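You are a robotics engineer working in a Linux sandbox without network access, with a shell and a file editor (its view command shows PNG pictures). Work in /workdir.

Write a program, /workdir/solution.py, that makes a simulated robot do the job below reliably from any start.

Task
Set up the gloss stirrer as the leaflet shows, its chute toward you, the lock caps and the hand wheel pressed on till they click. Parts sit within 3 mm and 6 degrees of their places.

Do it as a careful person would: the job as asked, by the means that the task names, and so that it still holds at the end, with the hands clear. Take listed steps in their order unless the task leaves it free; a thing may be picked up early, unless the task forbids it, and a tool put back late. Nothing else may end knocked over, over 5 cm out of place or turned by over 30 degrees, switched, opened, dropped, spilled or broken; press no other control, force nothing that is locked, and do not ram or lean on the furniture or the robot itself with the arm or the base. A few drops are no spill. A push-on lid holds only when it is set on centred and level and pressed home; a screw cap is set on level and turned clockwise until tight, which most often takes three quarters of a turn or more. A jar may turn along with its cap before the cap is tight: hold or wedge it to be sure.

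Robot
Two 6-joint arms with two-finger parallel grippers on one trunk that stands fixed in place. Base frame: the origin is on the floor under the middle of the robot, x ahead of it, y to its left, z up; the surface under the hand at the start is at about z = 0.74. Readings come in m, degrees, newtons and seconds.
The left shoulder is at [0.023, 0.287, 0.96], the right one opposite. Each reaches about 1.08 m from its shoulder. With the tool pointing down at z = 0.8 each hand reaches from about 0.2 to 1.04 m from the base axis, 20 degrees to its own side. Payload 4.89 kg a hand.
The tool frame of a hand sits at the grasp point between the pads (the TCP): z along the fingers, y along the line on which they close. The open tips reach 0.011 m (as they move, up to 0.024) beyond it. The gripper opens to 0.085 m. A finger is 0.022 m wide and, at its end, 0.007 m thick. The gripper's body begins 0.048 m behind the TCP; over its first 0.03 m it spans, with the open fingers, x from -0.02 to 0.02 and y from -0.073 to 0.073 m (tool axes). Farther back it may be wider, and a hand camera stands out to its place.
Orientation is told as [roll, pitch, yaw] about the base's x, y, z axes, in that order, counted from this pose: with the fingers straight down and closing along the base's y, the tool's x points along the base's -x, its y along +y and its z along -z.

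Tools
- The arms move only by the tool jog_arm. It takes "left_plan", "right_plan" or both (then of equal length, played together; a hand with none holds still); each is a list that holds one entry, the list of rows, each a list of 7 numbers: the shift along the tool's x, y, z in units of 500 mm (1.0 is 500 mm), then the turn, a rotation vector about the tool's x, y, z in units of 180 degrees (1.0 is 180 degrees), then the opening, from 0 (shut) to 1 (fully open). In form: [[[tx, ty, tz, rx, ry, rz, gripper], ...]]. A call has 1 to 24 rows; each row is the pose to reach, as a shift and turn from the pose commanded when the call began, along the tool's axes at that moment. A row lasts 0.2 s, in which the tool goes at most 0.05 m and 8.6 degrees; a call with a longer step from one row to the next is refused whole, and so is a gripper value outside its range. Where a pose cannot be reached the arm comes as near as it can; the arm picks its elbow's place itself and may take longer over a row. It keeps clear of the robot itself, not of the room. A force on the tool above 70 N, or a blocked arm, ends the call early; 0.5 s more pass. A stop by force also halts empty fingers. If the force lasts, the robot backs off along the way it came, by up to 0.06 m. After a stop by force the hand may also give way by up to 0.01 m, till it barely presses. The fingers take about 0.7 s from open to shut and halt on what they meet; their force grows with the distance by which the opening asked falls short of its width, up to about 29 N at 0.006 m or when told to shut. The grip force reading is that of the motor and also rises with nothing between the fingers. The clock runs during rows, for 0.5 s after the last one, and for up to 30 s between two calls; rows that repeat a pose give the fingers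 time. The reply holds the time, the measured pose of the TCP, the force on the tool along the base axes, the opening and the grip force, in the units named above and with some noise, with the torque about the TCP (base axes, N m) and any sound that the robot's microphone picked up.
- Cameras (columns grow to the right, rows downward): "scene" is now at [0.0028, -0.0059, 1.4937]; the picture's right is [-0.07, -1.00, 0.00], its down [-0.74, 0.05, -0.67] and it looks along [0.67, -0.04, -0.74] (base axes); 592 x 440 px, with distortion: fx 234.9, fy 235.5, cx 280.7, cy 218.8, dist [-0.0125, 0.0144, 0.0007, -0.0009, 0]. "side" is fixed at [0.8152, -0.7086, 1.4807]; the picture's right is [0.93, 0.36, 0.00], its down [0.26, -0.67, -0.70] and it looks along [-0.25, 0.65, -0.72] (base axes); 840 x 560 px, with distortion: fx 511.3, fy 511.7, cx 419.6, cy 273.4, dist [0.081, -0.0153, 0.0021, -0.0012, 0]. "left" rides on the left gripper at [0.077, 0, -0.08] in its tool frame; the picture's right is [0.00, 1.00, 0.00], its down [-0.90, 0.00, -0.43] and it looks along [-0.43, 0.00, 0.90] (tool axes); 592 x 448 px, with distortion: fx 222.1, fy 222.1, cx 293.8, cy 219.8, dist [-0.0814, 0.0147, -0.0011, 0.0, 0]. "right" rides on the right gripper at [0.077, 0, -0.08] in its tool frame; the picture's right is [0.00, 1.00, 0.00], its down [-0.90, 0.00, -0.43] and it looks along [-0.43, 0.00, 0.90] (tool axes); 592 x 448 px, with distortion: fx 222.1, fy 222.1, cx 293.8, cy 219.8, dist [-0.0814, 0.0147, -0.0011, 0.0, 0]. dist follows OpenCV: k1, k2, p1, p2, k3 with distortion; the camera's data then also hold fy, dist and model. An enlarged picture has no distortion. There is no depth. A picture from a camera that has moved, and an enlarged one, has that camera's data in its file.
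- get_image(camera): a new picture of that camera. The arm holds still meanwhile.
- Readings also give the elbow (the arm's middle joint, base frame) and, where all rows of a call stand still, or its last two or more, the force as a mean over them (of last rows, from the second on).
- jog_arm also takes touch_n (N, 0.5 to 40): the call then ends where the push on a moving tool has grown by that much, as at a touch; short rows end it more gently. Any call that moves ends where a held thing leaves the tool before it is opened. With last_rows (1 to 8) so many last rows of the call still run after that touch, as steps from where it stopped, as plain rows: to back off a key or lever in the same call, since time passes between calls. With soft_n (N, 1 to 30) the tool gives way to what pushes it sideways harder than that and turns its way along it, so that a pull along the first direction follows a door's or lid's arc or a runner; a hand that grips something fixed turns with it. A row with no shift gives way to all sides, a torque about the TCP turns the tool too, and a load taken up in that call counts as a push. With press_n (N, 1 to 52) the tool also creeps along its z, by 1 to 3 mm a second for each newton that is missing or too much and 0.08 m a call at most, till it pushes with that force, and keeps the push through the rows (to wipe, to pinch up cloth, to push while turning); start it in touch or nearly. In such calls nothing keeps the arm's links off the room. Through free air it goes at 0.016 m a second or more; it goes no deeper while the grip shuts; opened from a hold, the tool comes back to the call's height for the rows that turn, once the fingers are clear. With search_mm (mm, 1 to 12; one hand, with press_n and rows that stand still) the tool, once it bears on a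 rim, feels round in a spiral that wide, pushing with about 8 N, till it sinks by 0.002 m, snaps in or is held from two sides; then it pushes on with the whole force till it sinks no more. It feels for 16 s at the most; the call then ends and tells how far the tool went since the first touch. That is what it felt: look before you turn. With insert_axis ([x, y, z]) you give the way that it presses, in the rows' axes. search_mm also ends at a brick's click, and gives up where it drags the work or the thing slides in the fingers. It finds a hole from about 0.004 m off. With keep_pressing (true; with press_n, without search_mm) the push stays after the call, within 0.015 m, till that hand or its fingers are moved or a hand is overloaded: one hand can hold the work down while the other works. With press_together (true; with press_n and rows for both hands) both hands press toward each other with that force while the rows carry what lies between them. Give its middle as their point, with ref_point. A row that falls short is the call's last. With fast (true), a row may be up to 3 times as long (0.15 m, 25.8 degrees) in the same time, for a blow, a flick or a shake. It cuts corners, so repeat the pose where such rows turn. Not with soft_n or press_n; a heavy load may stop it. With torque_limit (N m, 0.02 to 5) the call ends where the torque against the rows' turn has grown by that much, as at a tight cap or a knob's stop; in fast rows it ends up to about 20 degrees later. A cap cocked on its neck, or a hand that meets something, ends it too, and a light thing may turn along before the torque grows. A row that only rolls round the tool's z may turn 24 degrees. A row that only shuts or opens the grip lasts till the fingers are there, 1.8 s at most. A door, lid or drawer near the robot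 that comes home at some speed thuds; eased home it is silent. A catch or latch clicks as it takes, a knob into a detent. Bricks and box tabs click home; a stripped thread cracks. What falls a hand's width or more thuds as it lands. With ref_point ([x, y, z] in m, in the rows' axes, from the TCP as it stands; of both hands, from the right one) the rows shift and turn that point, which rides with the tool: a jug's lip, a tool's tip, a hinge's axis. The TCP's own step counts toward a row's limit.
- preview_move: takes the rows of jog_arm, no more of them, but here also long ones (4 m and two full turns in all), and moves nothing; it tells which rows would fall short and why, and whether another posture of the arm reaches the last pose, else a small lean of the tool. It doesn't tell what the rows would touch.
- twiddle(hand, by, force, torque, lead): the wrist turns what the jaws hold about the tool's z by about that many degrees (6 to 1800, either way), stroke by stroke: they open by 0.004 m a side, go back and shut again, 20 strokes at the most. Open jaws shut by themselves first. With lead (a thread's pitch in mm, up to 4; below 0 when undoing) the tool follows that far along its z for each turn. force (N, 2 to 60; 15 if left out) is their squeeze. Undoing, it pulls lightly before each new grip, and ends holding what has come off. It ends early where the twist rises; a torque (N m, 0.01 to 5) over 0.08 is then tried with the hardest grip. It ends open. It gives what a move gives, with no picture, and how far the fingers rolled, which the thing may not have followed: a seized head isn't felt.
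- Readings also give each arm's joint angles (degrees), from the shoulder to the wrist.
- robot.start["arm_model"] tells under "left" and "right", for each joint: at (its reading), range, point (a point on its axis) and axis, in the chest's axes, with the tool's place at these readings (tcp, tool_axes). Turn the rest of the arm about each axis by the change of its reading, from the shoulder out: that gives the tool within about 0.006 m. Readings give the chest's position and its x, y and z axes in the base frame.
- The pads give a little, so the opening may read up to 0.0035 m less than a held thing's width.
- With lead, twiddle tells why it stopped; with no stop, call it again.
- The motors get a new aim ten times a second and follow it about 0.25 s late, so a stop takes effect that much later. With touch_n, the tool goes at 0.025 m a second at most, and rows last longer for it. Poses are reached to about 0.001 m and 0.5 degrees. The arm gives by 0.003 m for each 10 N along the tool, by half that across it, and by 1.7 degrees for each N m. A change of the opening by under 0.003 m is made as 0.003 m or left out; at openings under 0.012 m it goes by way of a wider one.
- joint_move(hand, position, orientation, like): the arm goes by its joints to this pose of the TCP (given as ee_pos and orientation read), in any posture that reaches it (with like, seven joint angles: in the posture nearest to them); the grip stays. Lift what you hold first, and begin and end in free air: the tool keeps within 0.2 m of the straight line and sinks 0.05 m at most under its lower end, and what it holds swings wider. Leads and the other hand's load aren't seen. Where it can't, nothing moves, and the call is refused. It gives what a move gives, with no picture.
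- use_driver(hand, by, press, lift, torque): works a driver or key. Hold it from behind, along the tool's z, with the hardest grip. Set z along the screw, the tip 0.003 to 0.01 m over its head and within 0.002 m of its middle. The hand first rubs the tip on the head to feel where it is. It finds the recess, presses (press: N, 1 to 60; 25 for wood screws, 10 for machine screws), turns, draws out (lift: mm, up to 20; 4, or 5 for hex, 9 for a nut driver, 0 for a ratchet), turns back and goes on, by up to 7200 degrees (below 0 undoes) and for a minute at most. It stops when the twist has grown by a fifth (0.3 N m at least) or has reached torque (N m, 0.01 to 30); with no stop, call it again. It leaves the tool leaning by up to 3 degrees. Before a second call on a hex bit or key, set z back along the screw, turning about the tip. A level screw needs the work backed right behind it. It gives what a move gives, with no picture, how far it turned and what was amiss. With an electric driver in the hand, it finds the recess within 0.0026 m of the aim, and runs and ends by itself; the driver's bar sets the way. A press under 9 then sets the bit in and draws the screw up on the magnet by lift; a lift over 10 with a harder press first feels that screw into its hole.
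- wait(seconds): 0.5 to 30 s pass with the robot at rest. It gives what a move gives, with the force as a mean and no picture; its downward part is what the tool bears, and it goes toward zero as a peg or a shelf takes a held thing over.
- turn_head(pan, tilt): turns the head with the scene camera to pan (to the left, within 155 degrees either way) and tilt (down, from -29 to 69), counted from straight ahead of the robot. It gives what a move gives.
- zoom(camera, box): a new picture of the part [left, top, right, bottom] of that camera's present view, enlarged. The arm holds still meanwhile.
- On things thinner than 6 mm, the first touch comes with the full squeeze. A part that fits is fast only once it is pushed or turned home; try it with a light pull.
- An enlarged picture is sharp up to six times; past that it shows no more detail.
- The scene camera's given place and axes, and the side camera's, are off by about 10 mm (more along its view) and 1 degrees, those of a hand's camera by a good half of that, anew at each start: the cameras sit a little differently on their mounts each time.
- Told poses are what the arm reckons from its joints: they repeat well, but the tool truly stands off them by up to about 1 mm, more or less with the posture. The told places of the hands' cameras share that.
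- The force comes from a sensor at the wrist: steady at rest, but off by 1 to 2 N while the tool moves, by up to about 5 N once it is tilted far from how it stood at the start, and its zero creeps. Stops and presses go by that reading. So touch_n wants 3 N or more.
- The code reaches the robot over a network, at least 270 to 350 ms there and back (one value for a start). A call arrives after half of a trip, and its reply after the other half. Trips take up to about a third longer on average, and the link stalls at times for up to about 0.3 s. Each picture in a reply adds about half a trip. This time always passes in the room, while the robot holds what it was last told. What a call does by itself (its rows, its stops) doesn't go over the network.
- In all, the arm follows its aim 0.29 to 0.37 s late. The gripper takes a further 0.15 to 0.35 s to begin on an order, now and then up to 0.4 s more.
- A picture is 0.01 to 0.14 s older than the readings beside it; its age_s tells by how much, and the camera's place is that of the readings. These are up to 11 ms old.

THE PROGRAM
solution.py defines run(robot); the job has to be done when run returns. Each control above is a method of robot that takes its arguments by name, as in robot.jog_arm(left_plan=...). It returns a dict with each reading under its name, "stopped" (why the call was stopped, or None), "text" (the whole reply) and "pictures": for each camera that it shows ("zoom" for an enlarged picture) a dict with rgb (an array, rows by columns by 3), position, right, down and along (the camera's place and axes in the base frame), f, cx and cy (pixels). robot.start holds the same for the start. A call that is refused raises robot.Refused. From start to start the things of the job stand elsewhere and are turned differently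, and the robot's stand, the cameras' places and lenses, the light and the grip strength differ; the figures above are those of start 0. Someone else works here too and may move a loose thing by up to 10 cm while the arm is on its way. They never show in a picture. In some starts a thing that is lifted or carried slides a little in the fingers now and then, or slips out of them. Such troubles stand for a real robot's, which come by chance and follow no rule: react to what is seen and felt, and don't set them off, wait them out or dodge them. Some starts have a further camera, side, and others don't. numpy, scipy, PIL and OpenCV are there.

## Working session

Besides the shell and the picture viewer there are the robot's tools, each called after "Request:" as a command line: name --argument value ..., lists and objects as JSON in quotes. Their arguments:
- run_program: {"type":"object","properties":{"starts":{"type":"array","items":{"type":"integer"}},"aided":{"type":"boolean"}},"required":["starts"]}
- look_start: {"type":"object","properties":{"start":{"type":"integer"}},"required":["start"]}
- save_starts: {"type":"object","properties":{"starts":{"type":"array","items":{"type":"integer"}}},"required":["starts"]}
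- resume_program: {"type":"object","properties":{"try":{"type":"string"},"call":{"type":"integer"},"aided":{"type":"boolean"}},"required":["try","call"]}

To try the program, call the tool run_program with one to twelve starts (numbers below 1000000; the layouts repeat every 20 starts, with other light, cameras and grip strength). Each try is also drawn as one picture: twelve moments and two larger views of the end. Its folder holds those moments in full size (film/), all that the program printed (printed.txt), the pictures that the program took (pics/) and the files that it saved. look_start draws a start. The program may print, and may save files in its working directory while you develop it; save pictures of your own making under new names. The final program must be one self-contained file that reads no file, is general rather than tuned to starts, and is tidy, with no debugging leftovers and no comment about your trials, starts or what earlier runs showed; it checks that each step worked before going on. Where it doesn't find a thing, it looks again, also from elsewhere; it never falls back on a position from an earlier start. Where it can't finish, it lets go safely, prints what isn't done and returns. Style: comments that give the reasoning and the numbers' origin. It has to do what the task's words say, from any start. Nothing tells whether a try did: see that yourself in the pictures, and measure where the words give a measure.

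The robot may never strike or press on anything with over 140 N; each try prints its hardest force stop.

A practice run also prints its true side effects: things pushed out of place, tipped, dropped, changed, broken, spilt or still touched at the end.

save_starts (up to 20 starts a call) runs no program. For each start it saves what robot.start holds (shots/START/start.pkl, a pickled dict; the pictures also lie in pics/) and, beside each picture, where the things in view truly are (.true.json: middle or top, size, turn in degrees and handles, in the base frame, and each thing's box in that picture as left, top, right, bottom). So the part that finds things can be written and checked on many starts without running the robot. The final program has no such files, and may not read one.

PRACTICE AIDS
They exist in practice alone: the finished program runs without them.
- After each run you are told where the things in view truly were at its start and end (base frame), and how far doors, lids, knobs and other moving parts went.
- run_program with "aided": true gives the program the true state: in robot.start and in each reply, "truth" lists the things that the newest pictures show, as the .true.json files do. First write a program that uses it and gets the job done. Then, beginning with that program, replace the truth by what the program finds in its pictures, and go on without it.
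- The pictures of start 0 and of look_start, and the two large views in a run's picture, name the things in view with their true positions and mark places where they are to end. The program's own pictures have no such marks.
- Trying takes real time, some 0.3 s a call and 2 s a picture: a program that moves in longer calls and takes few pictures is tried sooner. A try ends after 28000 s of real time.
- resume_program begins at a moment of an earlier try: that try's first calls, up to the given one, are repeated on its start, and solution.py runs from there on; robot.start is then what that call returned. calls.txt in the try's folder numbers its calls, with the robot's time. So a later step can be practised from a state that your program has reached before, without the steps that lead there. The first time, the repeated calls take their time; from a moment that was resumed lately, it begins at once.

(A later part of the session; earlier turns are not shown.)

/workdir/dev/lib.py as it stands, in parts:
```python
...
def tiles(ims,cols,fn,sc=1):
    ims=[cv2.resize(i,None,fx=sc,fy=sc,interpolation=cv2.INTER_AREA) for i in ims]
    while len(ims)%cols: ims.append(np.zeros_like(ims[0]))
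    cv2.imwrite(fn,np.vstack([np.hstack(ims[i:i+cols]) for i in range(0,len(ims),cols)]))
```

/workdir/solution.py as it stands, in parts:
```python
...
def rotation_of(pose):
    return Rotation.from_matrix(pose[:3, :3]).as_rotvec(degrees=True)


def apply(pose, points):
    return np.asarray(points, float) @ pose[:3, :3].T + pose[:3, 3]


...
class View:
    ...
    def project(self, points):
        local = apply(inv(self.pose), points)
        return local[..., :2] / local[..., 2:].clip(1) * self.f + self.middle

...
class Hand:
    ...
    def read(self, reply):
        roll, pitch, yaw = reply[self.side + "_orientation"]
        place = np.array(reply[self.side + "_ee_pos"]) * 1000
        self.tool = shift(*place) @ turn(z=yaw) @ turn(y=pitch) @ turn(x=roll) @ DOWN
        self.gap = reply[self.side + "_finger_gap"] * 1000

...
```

```bash
cd /workdir && cat src/30_vision.py src/40_hand.py
```

```text
# ---------------------------------------------------------------- vision

def camera_pose(picture):
    axes = np.array([picture["right"], picture["down"], picture["along"]], float).T
    pose = shift(*np.array(picture["position"]) * 1000)
    pose[:3, :3] = Rotation.from_matrix(axes).as_matrix()
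    return pose


def edge_field(image):
    """Each pixel's edge direction as a doubled angle, of a length near 1 on any clear edge.

    Doubling makes dark-on-light and light-on-dark alike. The length is measured against the
    picture's grain and against the neighbourhood, so soft shadows count for little.
    """
    smooth = cv2.GaussianBlur(image, (0, 0), 0.8)
    gx, gy = cv2.Sobel(smooth, -1, 1, 0) / 8, cv2.Sobel(smooth, -1, 0, 1) / 8
    field = np.dstack([(gx * gx - gy * gy).sum(axis=2), (2 * gx * gy).sum(axis=2)])
    energy = (gx * gx + gy * gy).sum(axis=2)
    grain = 4 * np.median(energy[energy > 0]) + 0.3
    around = cv2.GaussianBlur(np.sqrt(energy), (0, 0), 2.5) ** 2
    return (field / (energy + 1.5 * around + grain)[..., None] * 1.5).astype(np.float32)


class View:
    """An enlarged, hence undistorted, picture of a hand camera.

    told is the camera's pose as the robot tells it, pose the one with the mount's error taken out.
    blockers lists the (shape, pose) of what may stand in the way.
    """

    def __init__(self, picture, mount_error, blockers=()):
        self.rgb = picture["rgb"].astype(np.float32)
        self.smooth = cv2.GaussianBlur(self.rgb, (0, 0), 0.8)
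        self.f, self.middle = picture["f"], np.array([picture["cx"], picture["cy"]])
        self.told = camera_pose(picture)
        self.pose = self.told @ mount_error
        self.blockers = list(blockers)
        self.fields = {}
        strips = cv2.blur(self.smooth, (1, 5))
        self.grain = np.median(norm(np.diff(strips, axis=1), axis=2))

    @property
    def eye(self):
        return self.pose[:3, 3]

    def project(self, points):
        local = apply(inv(self.pose), points)
        return local[..., :2] / local[..., 2:].clip(1) * self.f + self.middle

    def outline(self, shape, pose, blocked=True):
        """The shape's visible edge points, with their pixels and the edges' normals there."""
        points, directions = shape.outline(apply(inv(pose), self.eye))
        world = apply(pose, points)
        pixels = self.project(world)
        along = unit(self.project(apply(pose, points + 0.1 * directions)) - pixels)
        keep = np.ones(len(points), bool)
        if blocked:
            keep = ((pixels > 3) & (pixels < np.array(self.rgb.shape[1::-1]) - 4)).all(axis=1)
            for other, other_pose in self.blockers:
                to_other = inv(other_pose)
                keep[keep] = ~other.hides(apply(to_other, world[keep]), apply(to_other, self.eye))
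        return points[keep], pixels[keep], (along[:, ::-1] * [-1, 1])[keep]

    def trace(self, shape, pose, reach):
        """For each visible edge point, the picture's nearest clear edge within reach pixels."""
        points, pixels, normals = self.outline(shape, pose)
        if not len(points):
            return points, pixels, normals, np.zeros(0, bool)
        steps = np.arange(-reach - 4, reach + 4.01, 0.5)
        line = pixels[:, None] + steps[:, None] * normals[:, None]
        profile = 0
        for aside in range(-2, 3):      # five lines side by side calm the grain
            at = (line + aside * (normals[:, ::-1] * [-1, 1])[:, None]).astype(np.float32)
            profile += cv2.remap(self.smooth, at, None, cv2.INTER_LINEAR, borderMode=cv2.BORDER_REPLICATE) / 5
        slope = norm(profile[:, 2:] - profile[:, :-2], axis=2)
        before, here, after = slope[:, :-2], slope[:, 1:-1], slope[:, 2:]
        # A peak has to stand out of the grain, and of the ripple that sharpening lays beside an edge.
        least = np.maximum(2.5 * self.grain + 0.4, 0.25 * cv2.dilate(here, np.ones((1, 15), np.uint8)))
        merit = ((here >= before) & (here > after) & (here > least) & (abs(steps[2:-2]) <= reach))
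        merit = merit * here ** 0.3 * np.exp(-0.5 * (steps[2:-2] / (0.6 * reach)) ** 2)
        pick = np.arange(len(points)), merit.argmax(axis=1)
        bend = np.minimum(before[pick] - 2 * here[pick] + after[pick], -1e-6)
        offset = steps[2:-2][pick[1]] + (0.25 * (before[pick] - after[pick]) / bend).clip(-0.5, 0.5)
        return points, pixels + offset[:, None] * normals, normals, merit[pick] > 0

    def slide(self, shape, pose, radius):
        """Slide the shape's outline over the picture, up to radius mm: (score, best pose)."""
        centre = apply(inv(self.pose) @ pose, shape.centre)
        if centre[2] < 30:
            return 0.0, pose
        # Shrink the picture till the shape is about 70 pixels across: that forgives a rough guess.
        shrink = 2 ** (max(0, round(2 * np.log2(self.f / centre[2] * min(shape.size, 45) / 35))) / 2)
        if shrink not in self.fields:
            small = cv2.resize(self.rgb, None, fx=1 / shrink, fy=1 / shrink, interpolation=cv2.INTER_AREA)
            self.fields[shrink] = cv2.GaussianBlur(edge_field(small), (0, 0), 0.8)
        field = self.fields[shrink]
        _, pixels, normals = self.outline(shape, pose)
        if len(pixels) < 20:
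            return 0.0, pose
        span = int(radius * self.f / centre[2] / shrink) + 1
        cells = np.round((pixels + 0.5) / shrink - 0.5).astype(int)
        low, high = cells.min(axis=0), cells.max(axis=0) + 1
        stencil = np.zeros((*(high - low)[::-1], 2), np.float32)
        doubled = np.c_[normals[:, 0] ** 2 - normals[:, 1] ** 2, 2 * normals.prod(axis=1)]
        np.add.at(stencil, tuple((cells - low).T[::-1]), doubled / len(cells))
        padded = cv2.copyMakeBorder(field, span, span, span, span, cv2.BORDER_CONSTANT)
        patch = padded[low[1]:high[1] + 2 * span, low[0]:high[0] + 2 * span]
        _, score, _, best = cv2.minMaxLoc(cv2.matchTemplate(patch, stencil, cv2.TM_CCORR))
        across = (np.array(best) - span) * shrink * centre[2] / self.f
        # Keep the height, which is better known than the distance from the camera.
        was = apply(pose, shape.centre)
        ray = apply(self.pose, centre + [*across, 0]) - self.eye
        stretch = (was[2] - self.eye[2]) / ray[2] if ray[2] < -0.5 * norm(ray) else 1.0
        return score, shift(*(self.eye + stretch * ray - was)) @ pose


def adjust(views, traces, shape, pose, guess, slack, scale, axes=np.eye(4), mount_slack=None):
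    """Move the pose till the traced edges fit: Gauss-Newton steps with Cauchy weights.

    slack gives the expected error of the guess, as turns about and shifts along the given axes.
    With mount_slack, the error of the camera's mount is solved for as well, in the views.
    """
    axes = axes[:3, :3]
    weights = 1 / np.array([*slack, *(mount_slack or [])], float)
    for _ in range(5):
        centre = apply(pose, shape.centre)
        rows, misses = [], []
        for view, (points, pixels, normals, found) in zip(views, traces):
            world, normals = apply(pose, points[found]), normals[found]
            local = apply(inv(view.pose), world)
            flat = local[:, :2] / local[:, 2:]
            miss = ((flat * view.f + view.middle - pixels[found]) * normals).sum(axis=1)
            pull = np.c_[normals, -(normals * flat).sum(axis=1)] * view.f / local[:, 2:]
            push = pull @ view.pose[:3, :3].T
            row = np.c_[np.radians(np.cross(world - centre, push)) @ axes, push @ axes,
                        -np.radians(np.cross(local, pull)), -pull]
            # Neighbouring points err together, so a view counts as 25 points good to half a pixel.
            trust = np.sqrt(100 / max(len(miss), 25) / (1 + (miss / scale) ** 2))
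            rows.append(row[:, :len(weights)] * trust[:, None])
            misses.append(miss * trust)
        off = [rotation_of(pose @ inv(guess)) @ axes, (centre - apply(guess, shape.centre)) @ axes]
        if mount_slack:
            error = inv(views[0].told) @ views[0].pose
            off += [rotation_of(error), error[:3, 3]]
        # A round thing's spin about its own axis cannot be seen, so it is left as it is.
        spin = np.r_[100 * shape.round * pose[:3, 2] @ axes, np.zeros(len(weights) - 3)]
        step = -np.linalg.lstsq(np.vstack([*rows, np.diag(weights), spin]),
                                np.r_[np.concatenate(misses), np.concatenate(off) * weights, 0], rcond=None)[0]
        pose = shift(*(centre + axes @ step[3:6])) @ turn(*(axes @ step[:3])) @ shift(*-centre) @ pose
        if mount_slack:
            for view in views:
                view.pose = view.pose @ shift(*step[9:]) @ turn(*step[6:9])
    return pose


def refine(view, shape, guess, slack, axes=np.eye(4)):
    """Fit the shape to the picture's edges: (share of its outline that was found, pose)."""
    pose = guess
    per_mm = view.f / norm(apply(guess, shape.centre) - view.eye)
    for reach in np.geomspace(np.clip((1.5 + shape.size / 40) * per_mm, 4, 16), 2, 6):
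        pose = adjust([view], [view.trace(shape, pose, reach)], shape, pose, guess, slack, reach / 4, axes)
    points, pixels, normals, found = view.trace(shape, pose, 2)
    miss = ((view.project(apply(pose, points)) - pixels) * normals).sum(axis=1)
    # A sliver of outline proves nothing: at least a third of it has to be in sight.
    in_sight = max(len(points), len(view.outline(shape, pose, blocked=False)[0]) / 3, 1)
    return (found & (abs(miss) < max(1.0, 0.15 * per_mm))).sum() / in_sight, pose


def match(view, shape, guesses, radius, slack, axes=np.eye(4), finalists=3):
    """The best fit that starts within radius mm of one of the guesses: (share found, pose)."""
    slid = sorted((view.slide(shape, guess, radius) for guess in guesses), key=lambda s: -s[0])
    fits = []
    for _, pose in slid[:finalists]:
        # Try it nearer and farther too, in steps that change its outline by about 1 mm.
        ray = apply(pose, shape.centre) - view.eye
        count = int(2 * slack[5] * shape.size / norm(ray))
        tries = [view.slide(shape, shift(*(k * ray / shape.size)) @ pose, 3) for k in range(-count, count + 1)]
        fits.append(refine(view, shape, max(tries, key=lambda s: s[0])[1], slack, axes))
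    return max(fits, key=lambda fit: fit[0])


def resting_poses(thing, centre, floor):
    """All the ways in which the thing can lie on a level floor with its middle over this point."""
    step = np.clip(np.degrees(4 / thing.shape.size), 2, 20)     # its far points move by 4 mm
    poses = []
    for tilt in thing.rests:
        span = 360 if tilt % 180 else thing.period
        for yaw in np.arange(0, max(span, 1), step):
            pose = turn(z=yaw) @ turn(y=tilt)
            middle, lowest = apply(pose, thing.shape.centre), apply(pose, thing.shape.points)[:, 2].min()
            poses.append(shift(centre[0] - middle[0], centre[1] - middle[1], floor - lowest) @ pose)
    return poses


def colour_map(rgb, colour):
    """How much each pixel has of a colour, taking the picture's brighter half (the table) for white."""
    grey = rgb.mean(axis=2)
    r, g, b = np.moveaxis(rgb / np.median(rgb[grey >= np.median(grey)], axis=0), 2, 0)
    total = r + g + b + 0.15
    if colour in ("black", "white"):
        return np.log(total) * (1 if colour == "white" else -1)
    return ({"yellow": np.minimum(r, g) - b, "pink": np.minimum(r - g, 3 * (b - g)),
             "purple": np.minimum(b - g, 2 * (b - r))}[colour] / total).clip(0)


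def likely_places(view, thing, floor, area, count=3):
    """Where in the area (x0, y0, x1, y1) the thing may be: by its round edge, and by its colour."""
    xs, ys = np.meshgrid(np.arange(area[0], area[2]), np.arange(area[1], area[3]))

    def plan(image, z):     # the picture laid onto a level plane, 1 mm to the pixel
        pixels = view.project(np.dstack([xs, ys, np.full(xs.shape, z)])).astype(np.float32)
        inside = ((pixels > 0) & (pixels < np.array(view.rgb.shape[1::-1]))).all(axis=2)
        return cv2.remap(image, pixels, None, cv2.INTER_LINEAR, borderMode=cv2.BORDER_REPLICATE), inside

    radius, height = thing.ring
    picture, inside = plan(view.rgb, floor + height)
    field = edge_field(picture) * inside[..., None]
    dx, dy = np.meshgrid(*[np.arange(-int(radius) - 8, int(radius) + 9)] * 2)
    ring = np.exp(-0.5 * ((np.hypot(dx, dy) - radius) / (0.8 + radius / 30)) ** 2)
    doubled = 2 * np.arctan2(dy, dx)
    maps = [cv2.filter2D(field[..., 0], -1, ring * np.cos(doubled))
            + cv2.filter2D(field[..., 1], -1, ring * np.sin(doubled))]
    if thing.colour:
        picture, inside = plan(colour_map(view.smooth, thing.colour), floor + min(thing.shape.centre[2], 20))
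        blurred = cv2.GaussianBlur(picture, (0, 0), 0.45 * min(thing.shape.size, 80))
        xx, xy, yy = (cv2.Sobel(blurred, -1, 2 - k, k, ksize=5) for k in range(3))
        maps.append((-(xx + yy) - np.hypot(xx - yy, 2 * xy)) * inside)      # falls off to all sides
    places = []
    for response in maps:
        for _ in range(count):
            best = np.unravel_index(response.argmax(), response.shape)
            place = np.array([xs[best], ys[best]])
            response[np.hypot(xs - place[0], ys - place[1]) < thing.shape.size] = -np.inf
            if all(norm(place - other) > 8 for other in places):
                places.append(place)
    return places


# ---------------------------------------------------------------- hands

class Trouble(Exception):
    """A step did not go as planned."""


FULL_OPENING = 85.0


def finger_reach(gap):
    """How far the tips stand beyond the TCP: they swing on 57 mm links, from 24 mm shut to 11 open."""
    return 24.0 - 57 + np.sqrt(57 ** 2 - (gap / 2 - 5.5) ** 2)


def hand_shape(gap, whole=False):
    """The gripper as boxes in the tool frame; whole adds the camera and the wrist."""
    tip, inner = finger_reach(gap), gap / 2
    boxes = [((-20, -73, -78), (20, 73, -48))]
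    for half, outer, near, far in ((11, 7.5, 0, 12), (11, 14, 12, 34), (14, 30, 34, 46), (20, 46, 46, 72)):
        outer = min(inner + outer, 73)
        boxes += [((-half, inner, tip - far), (half, outer, tip - near)),
                  ((-half, -outer, tip - far), (half, -inner, tip - near))]
    if whole:
        boxes += [((-42, -45, -260), (42, 45, -70)), ((40, -35, -125), (105, 35, -62))]
    return Shape(boxes=boxes)


class Hand:
    """One arm with its gripper and its camera."""

    def __init__(self, robot, side):
        self.robot, self.side = robot, side
        self.sign = 1 if side == "left" else -1
        self.read(robot.start)
        self.aim = self.tool            # our reckoning of the commanded pose, which the rows count from
        self.opening = FULL_OPENING
        self.lens = robot.start["pictures"][side]
        self.mount = inv(self.tool) @ camera_pose(self.lens)
        self.mount_error = np.eye(4)
        self.held = None                # the part in the fingers
        self.grip = None                # its pose in the tool frame
        self.heard_click = False

    def read(self, reply):
        roll, pitch, yaw = reply[self.side + "_orientation"]
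        place = np.array(reply[self.side + "_ee_pos"]) * 1000
        self.tool = shift(*place) @ turn(z=yaw) @ turn(y=pitch) @ turn(x=roll) @ DOWN
        self.gap = reply[self.side + "_finger_gap"] * 1000

    def heading(self, point):
        """The yaw at which the last joint is in mid-range with the tool here.

        The arm turns about a vertical axis at (60, +-420), and the tool runs 127 mm inside its plane.
        """
        x, y = point[0] - 60, point[1] - 420 * self.sign
        return np.degrees(np.arctan2(y, x) + self.sign * np.arcsin(127 / max(np.hypot(x, y), 127)))

    def path(self, start, goal, step):
        """Poses along the straight line, eased at both ends; the yaw never passes the wrist's stop."""
        ends = []
        for pose in (start, goal):
            middle = self.heading(pose[:3, 3])
            yaw = middle + wrap(yaw_of(pose @ DOWN) - middle)
            ends.append(np.r_[pose[:3, 3], yaw, rotation_of(turn(z=-yaw) @ pose @ DOWN)[:2]])
        change = ends[1] - ends[0]
        # Easing makes the longest row 1.5 times the mean one; a row may turn by 8.6 degrees.
        count = int(1.5 * max(norm(change[:3]) / step, norm(change[3:]) / 7.5)) + 1
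        stations = [ends[0] + change * t * t * (3 - 2 * t) for t in np.arange(1, count + 1) / count]
        return [shift(*s[:3]) @ turn(z=s[3]) @ turn(*s[4:]) @ DOWN for s in stations]

    def play(self, poses, **options):
        """Run the poses as rows. Returns why the robot stopped early, or None."""
        for first in range(0, len(poses), 20):
            batch = poses[first:first + 20]
            steps = [inv(self.aim) @ pose for pose in batch]
            rows = [np.r_[s[:3, 3] / 500, rotation_of(s) / 180, self.opening / FULL_OPENING].tolist()
                    for s in steps]
            reply = self.robot.jog_arm(**{self.side + "_plan": [rows]}, **options)
            self.read(reply)
            self.heard_click |= "click" in reply["text"]
            # The joints stick within about 0.7 mm of the aim. Beyond that the reckoning is out.
            miss = inv(batch[-1]) @ self.tool
            sound = norm(miss[:3, 3]) < 1.0 and norm(rotation_of(miss)) < 0.5 and not reply["stopped"]
            self.aim = batch[-1] if sound else self.tool
            if reply["stopped"]:
                return reply["stopped"]
        return None

    def move(self, *goals, step=45):
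        """Go through free air, goal after goal."""
        poses = [self.aim]
        for goal in goals:
            poses += self.path(poses[-1], goal, step)
        stopped = self.play(poses[1:] + poses[-1:])
        if not stopped and self.aim is self.tool:
            stopped = self.play(self.path(self.aim, goals[-1], step) + [goals[-1]])
        miss = inv(goals[-1]) @ self.tool
        if stopped or norm(miss[:3, 3]) > 4 or norm(rotation_of(miss)) > 3:
            raise Trouble(f"the {self.side} hand did not get where it should: {stopped or 'out of reach'}")

    def feel(self, goal, force=4.0, step=3.0):
        """Go slowly toward the goal till something is touched. Returns whether that happened."""
        count = int(norm(goal[:3, 3] - self.aim[:3, 3]) / step) + 1
        places = np.linspace(self.aim[:3, 3], goal[:3, 3], count + 1)[1:]
        return bool(self.play([placed_at(goal, place) for place in places], touch_n=force))

    def set_opening(self, opening):
        self.opening = float(np.clip(opening, 0, FULL_OPENING))
        self.play([self.aim] * 3)

    def camera_at(self, tool):
        return tool @ self.mount @ self.mount_error

    def look(self, point, radius, blockers=()):
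        """An enlarged picture that shows this much around the point."""
        x, y, z = apply(inv(self.camera_at(self.tool)), point)
        lens, size = self.lens, np.array(self.lens["rgb"].shape[1::-1])
        flat = np.array([x, y]) / max(z, 1)
        bend = 1 + lens["dist"][0] * (flat @ flat) + lens["dist"][1] * (flat @ flat) ** 2
        half = size / 2 * np.clip(lens["f"] * radius / max(z, 1) / (size[1] / 2), 1 / 6, 1)     # sharp to 6 times
        middle = np.clip(flat * bend * lens["f"] + [lens["cx"], lens["cy"]], half, size - half)
        reply = self.robot.zoom(camera=self.side, box=np.r_[middle - half, middle + half].tolist())
        view = View(reply["pictures"]["zoom"], self.mount_error, blockers)
        self.tool = view.told @ inv(self.mount)
        view.blockers.append((hand_shape(self.gap), self.tool))
        return view
```

```bash
cd /workdir && cat dev/e4.py dev/lib.py dev/t1.py
```

```text
def run(robot):
    # calibration + overview data
    T={t['name']:t for t in robot.start['truth']}
    S=np.array(T['stirrer stand']['centre'])*1000; S[2]=740
    H={s:Hand(robot,s) for s in('left','right')}
    data=[]
    for h in H.values(): h.move(shift(450,450*h.sign,1080)@DOWN)
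    for h in H.values():
        c=S+[0,0,40]; views=[];traces=[]
        for yaw,pitch,dist in [(0,0,340),(0,-30,260),(70,-15,300),(0,12,260),(-70,-15,300)]:
            R=turn(z=yaw)@turn(y=pitch)@DOWN
            cam=h.camera_at(R); ray=R[:3,:3]@unit(np.array([-0.17,0,0.985]))
            h.move(placed_at(R,c-dist*ray-cam[:3,3]))
            v=h.look(c,100); data.append((h.side,'cal',v))
            q,P=match(v,STAND,[shift(*S)],30,(2,2,3,10,10,10))
            print(h.side,'%.2f'%q,P[:3,3].round(1),rotation_of(P).round(2))
            if q>.6: views.append(v); traces.append(v.trace(STAND,P,2))
        P=shift(*S)
        for sc in(30,3,.7): P=adjust(views,traces,STAND,P,shift(*S),(.3,.3,10,50,50,50),sc,mount_slack=(1,1,1,10,10,10))
        h.mount_error=inv(views[0].told)@views[0].pose
        print('->',P[:3,3].round(2),rotation_of(P).round(2),'mount',h.mount_error[:3,3].round(2),rotation_of(h.mount_error).round(2),[round(float(np.median(abs(((v.project(apply(P,t[0]))-t[1])*t[2]).sum(1))[t[3]]))),2) for v,t in zip(views,traces)])
        c=S+[-30,290*h.sign,0]
        h.move(shift(c[0]+10,c[1],740+300)@DOWN)
        v=h.look(c,215); data.append((h.side,'over',v))
        h.move(shift(450,450*h.sign,1080)@DOWN)
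    pickle.dump(([(s,k,dict(rgb=v.rgb.astype(np.uint8),f=v.f,cx=v.middle[0],cy=v.middle[1],position=v.told[:3,3]/1000,right=v.told[:3,0],down=v.told[:3,1],along=v.told[:3,2]),inv(v.told)@v.pose,v.blockers[-1][1]) for s,k,v in data],robot.start['truth']),open('data.pkl','wb'))
import pickle
import glob,pickle,time,os
exec(''.join(open(f).read() for f in sorted(glob.glob('/workdir/src/*.py'))))
np.set_printoptions(suppress=True,precision=2,linewidth=200,legacy='1.25')
def draw(v,shape,pose,txt='',sc=1):
    im=cv2.resize(np.ascontiguousarray(v.rgb[...,::-1]).astype(np.uint8),None,fx=sc,fy=sc,interpolation=cv2.INTER_CUBIC)
    if pose is not None:
        pts,px,n,found=v.trace(shape,pose,2); uv=v.project(apply(pose,pts))
        for q,e,f in zip(uv,px,found):
            cv2.circle(im,tuple(np.round(((q+.5)*sc-.5)*16).astype(int).tolist()),14,(0,255,0) if f and norm(q-e)<1.2 else (0,0,255),-1,cv2.LINE_AA,4)
    cv2.putText(im,txt,(2,16),0,0.6,(0,255,255),1,cv2.LINE_AA)
    return im
def tiles(ims,cols,fn,sc=1):
    ims=[cv2.resize(i,None,fx=sc,fy=sc,interpolation=cv2.INTER_AREA) for i in ims]
    while len(ims)%cols: ims.append(np.zeros_like(ims[0]))
    cv2.imwrite(fn,np.vstack([np.hstack(ims[i:i+cols]) for i in range(0,len(ims),cols)]))
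exec(open('/workdir/dev/lib.py').read())
sh=pickle.load(open('runs/004_start0/shots.pkl','rb'))
m,m2,mL=pickle.load(open('/tmp/m.pkl','rb'))
ME={'right':shift(*m[3:6])@turn(*np.degrees(m[:3]/1000)),'left':shift(*mL[3:6])@turn(*np.degrees(mL[:3]/1000))}
J=dict(lid=(LID,[753,-310,744,-2]),stand=(STAND,[687,-40,740,0]),bush=(BUSHING,[626,-326,744,0]),cap=(CAP,[653,-391,744,0]),wheel=(WHEEL,[510,-210,740,147]),chute=(CHUTE,[601,313,744,0]),pad=(PADDLE,[641,231,744,2]),bowl=(BOWL,[774,276,744,0]))
rng=np.random.default_rng(0); ims=[]
for k,(S,p) in J.items():
    for i,s in enumerate([s for s in sh if s['tag'].split('_')[0]==k][:4]):
        v=View(s['pic'],ME[s['h']]); t=time.time()
        g=shift(*(np.array(p[:3])+rng.uniform(-1,1,3)*[6,6,3]))@turn(z=p[3]+rng.uniform(-2,2))
        q,T=match(v,S,[g],12,(3,3,10,10,10,5))
        print(k,i,'%.2f'%q,T[:3,3],rotation_of(T),'%.2fs'%(time.time()-t),'grain %.2f'%v.grain, '%.2f'%v.slide(S,T,2)[0])
        if i==1: ims.append(draw(v,S,T,k))
tiles(ims,4,'/tmp/a.png',0.65)
```

```bash
cd /workdir && python3 - <<'E'
s=open('dev/e4.py').read()
a=s.index("        print('->'"); b=s.index("        c=S+[-30")
s=s[:a]+"""        res=[]
        for v,t in zip(views,traces):
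            m=((v.project(apply(P,t[0]))-t[1])*t[2]).sum(1)[t[3]]
            res.append(round(float(np.median(abs(m))),2))
        print('->',P[:3,3].round(2),rotation_of(P).round(2),'mount',h.mount_error[:3,3].round(2),rotation_of(h.mount_error).round(2),res)
"""+s[b:]
s=s.replace("    # calibration + overview data\n","    np.set_printoptions(suppress=True)\n")
open('dev/e4.py','w').write(s)
E
cat > build.sh <<'E'
#!/bin/bash
cd /workdir && cat src/*.py $@ > solution.py && python3 -m py_compile solution.py && python3 -c "import solution" && python3 -m pyflakes solution.py 2>/dev/null; wc -l solution.py
E
chmod +x build.sh; ./build.sh dev/e4.py; python3 -c "import pyflakes" 
```

```text
689 solution.pyTraceback (most recent call last):
  File "<string>", line 1, in <module>
    import pyflakes
ModuleNotFoundError: No module named 'pyflakes'
```

Request:
run_program --starts '[0]' --aided true

```text
start 0: the program ran to its end; ended at 73 s after 29 calls; force stops 0; side effects: none; picture: runs/007_start0/film.png
truly, at the start (base frame, m): stirrer bowl middle [0.774, 0.276, 0.777], turned -88.0 degrees; stirring paddle middle [0.641, 0.231, 0.795], turned -88.0 degrees; stirrer lid middle [0.755, -0.309, 0.757], turned -92.0 degrees; shaft bushing middle [0.627, -0.326, 0.754], turned -92.0 degrees; glitter chute middle [0.601, 0.313, 0.759], turned 93.0 degrees; lock cap middle [0.602, -0.39, 0.754], turned -92.0 degrees; lock cap middle [0.654, -0.391, 0.754], turned -92.0 degrees; hand wheel middle [0.511, -0.21, 0.76], turned 57.0 degrees; stirrer lid tray middle [0.703, -0.308, 0.746], turned -92.0 degrees; stirrer stand middle [0.688, -0.04, 0.789], turned -90.0 degrees; bowl tray middle [0.724, 0.274, 0.751], turned -88.0 degrees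; stirrer leaflet middle [0.988, -0.04, 0.873], turned -90.0 degrees
truly, at the end (base frame, m): stirrer bowl middle [0.774, 0.276, 0.777], turned -88.0 degrees; stirring paddle middle [0.641, 0.231, 0.795], turned -88.0 degrees; stirrer lid middle [0.755, -0.309, 0.757], turned -92.0 degrees; shaft bushing middle [0.627, -0.326, 0.754], turned -92.0 degrees; glitter chute middle [0.601, 0.313, 0.759], turned 93.0 degrees; lock cap middle [0.602, -0.39, 0.754], turned -92.0 degrees; lock cap middle [0.654, -0.391, 0.754], turned -92.0 degrees; hand wheel middle [0.511, -0.21, 0.76], turned 57.0 degrees; dishtowel middle [0.724, 0.576, 0.759], its own corners [[0.697, 0.661, 0.743], [0.618, 0.503, 0.743], [0.812, 0.485, 0.743], [0.76, 0.712, 0.743]], 31% lying open; stirrer lid tray middle [0.703, -0.308, 0.746], turned -92.0 degrees
left 0.87 [686.8 -36.6 730.4] [0.17 0.54 0.12]
left 0.88 [692.1 -37.  731.5] [0.11 0.53 0.17]
left 0.84 [686.  -37.3 730.9] [-0.36  0.34  0.13]
left 0.93 [685.7 -37.1 730.9] [0.19 0.52 0.11]
left 0.85 [691.4 -40.1 730.5] [0.51 0.18 0.15]
-> [688.13 -39.71 739.46] [ 0.04  0.09 -0.16] mount [-1.52  1.98 -8.54] [-0.46 -0.29  0.17] [0.17, 0.22, 0.22, 0.21, 0.19]
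right 0.88 [681.9 -35.7 745.9] [ 0.41  0.43 -0.23]
right 0.88 [679.7 -36.3 742.9] [ 0.45  0.38 -0.01]
right 0.86 [679.9 -44.3 744.9] [-0.04  0.69 -0.11]
right 0.92 [683.9 -36.4 747.2] [ 0.33  0.39 -0.3 ]
right 0.86 [688.8 -34.  744.8] [ 0.38 -0.09 -0.12]
-> [686.16 -40.76 739.48] [ 0.01  0.19 -0.24] mount [-2.1  -0.59  7.2 ] [-0.25 -0.42 -0.19] [0.25, 0.33, 0.26, 0.26, 0.27]
```

```bash
cd /workdir && ls runs/007_start0 runs/007_start0/pics && python3 - <<'E'
exec(open('dev/lib.py').read())
d,truth=pickle.load(open('runs/007_start0/data.pkl','rb'))
tiles([np.ascontiguousarray(p['rgb'][...,::-1]) for s,k,p,me,t in d if k=='over'],2,'/tmp/a.png',1.4)
E
```

```text
runs/007_start0:
calls.txt
data.pkl
film
film.png
pics
printed.txt
solution.py

runs/007_start0/pics:
000_left.json
000_left.png
000_right.json
000_right.png
000_scene.json
000_scene.png
000_side.json
000_side.png
006_zoom.json
006_zoom.png
008_zoom.json
008_zoom.png
011_zoom.json
011_zoom.png
014_zoom.json
014_zoom.png
018_zoom.json
018_zoom.png
021_zoom.json
021_zoom.png
025_zoom.json
025_zoom.png
027_zoom.json
027_zoom.png
030_zoom.json
030_zoom.png
033_zoom.json
033_zoom.png
036_zoom.json
036_zoom.png
039_zoom.json
039_zoom.png
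```

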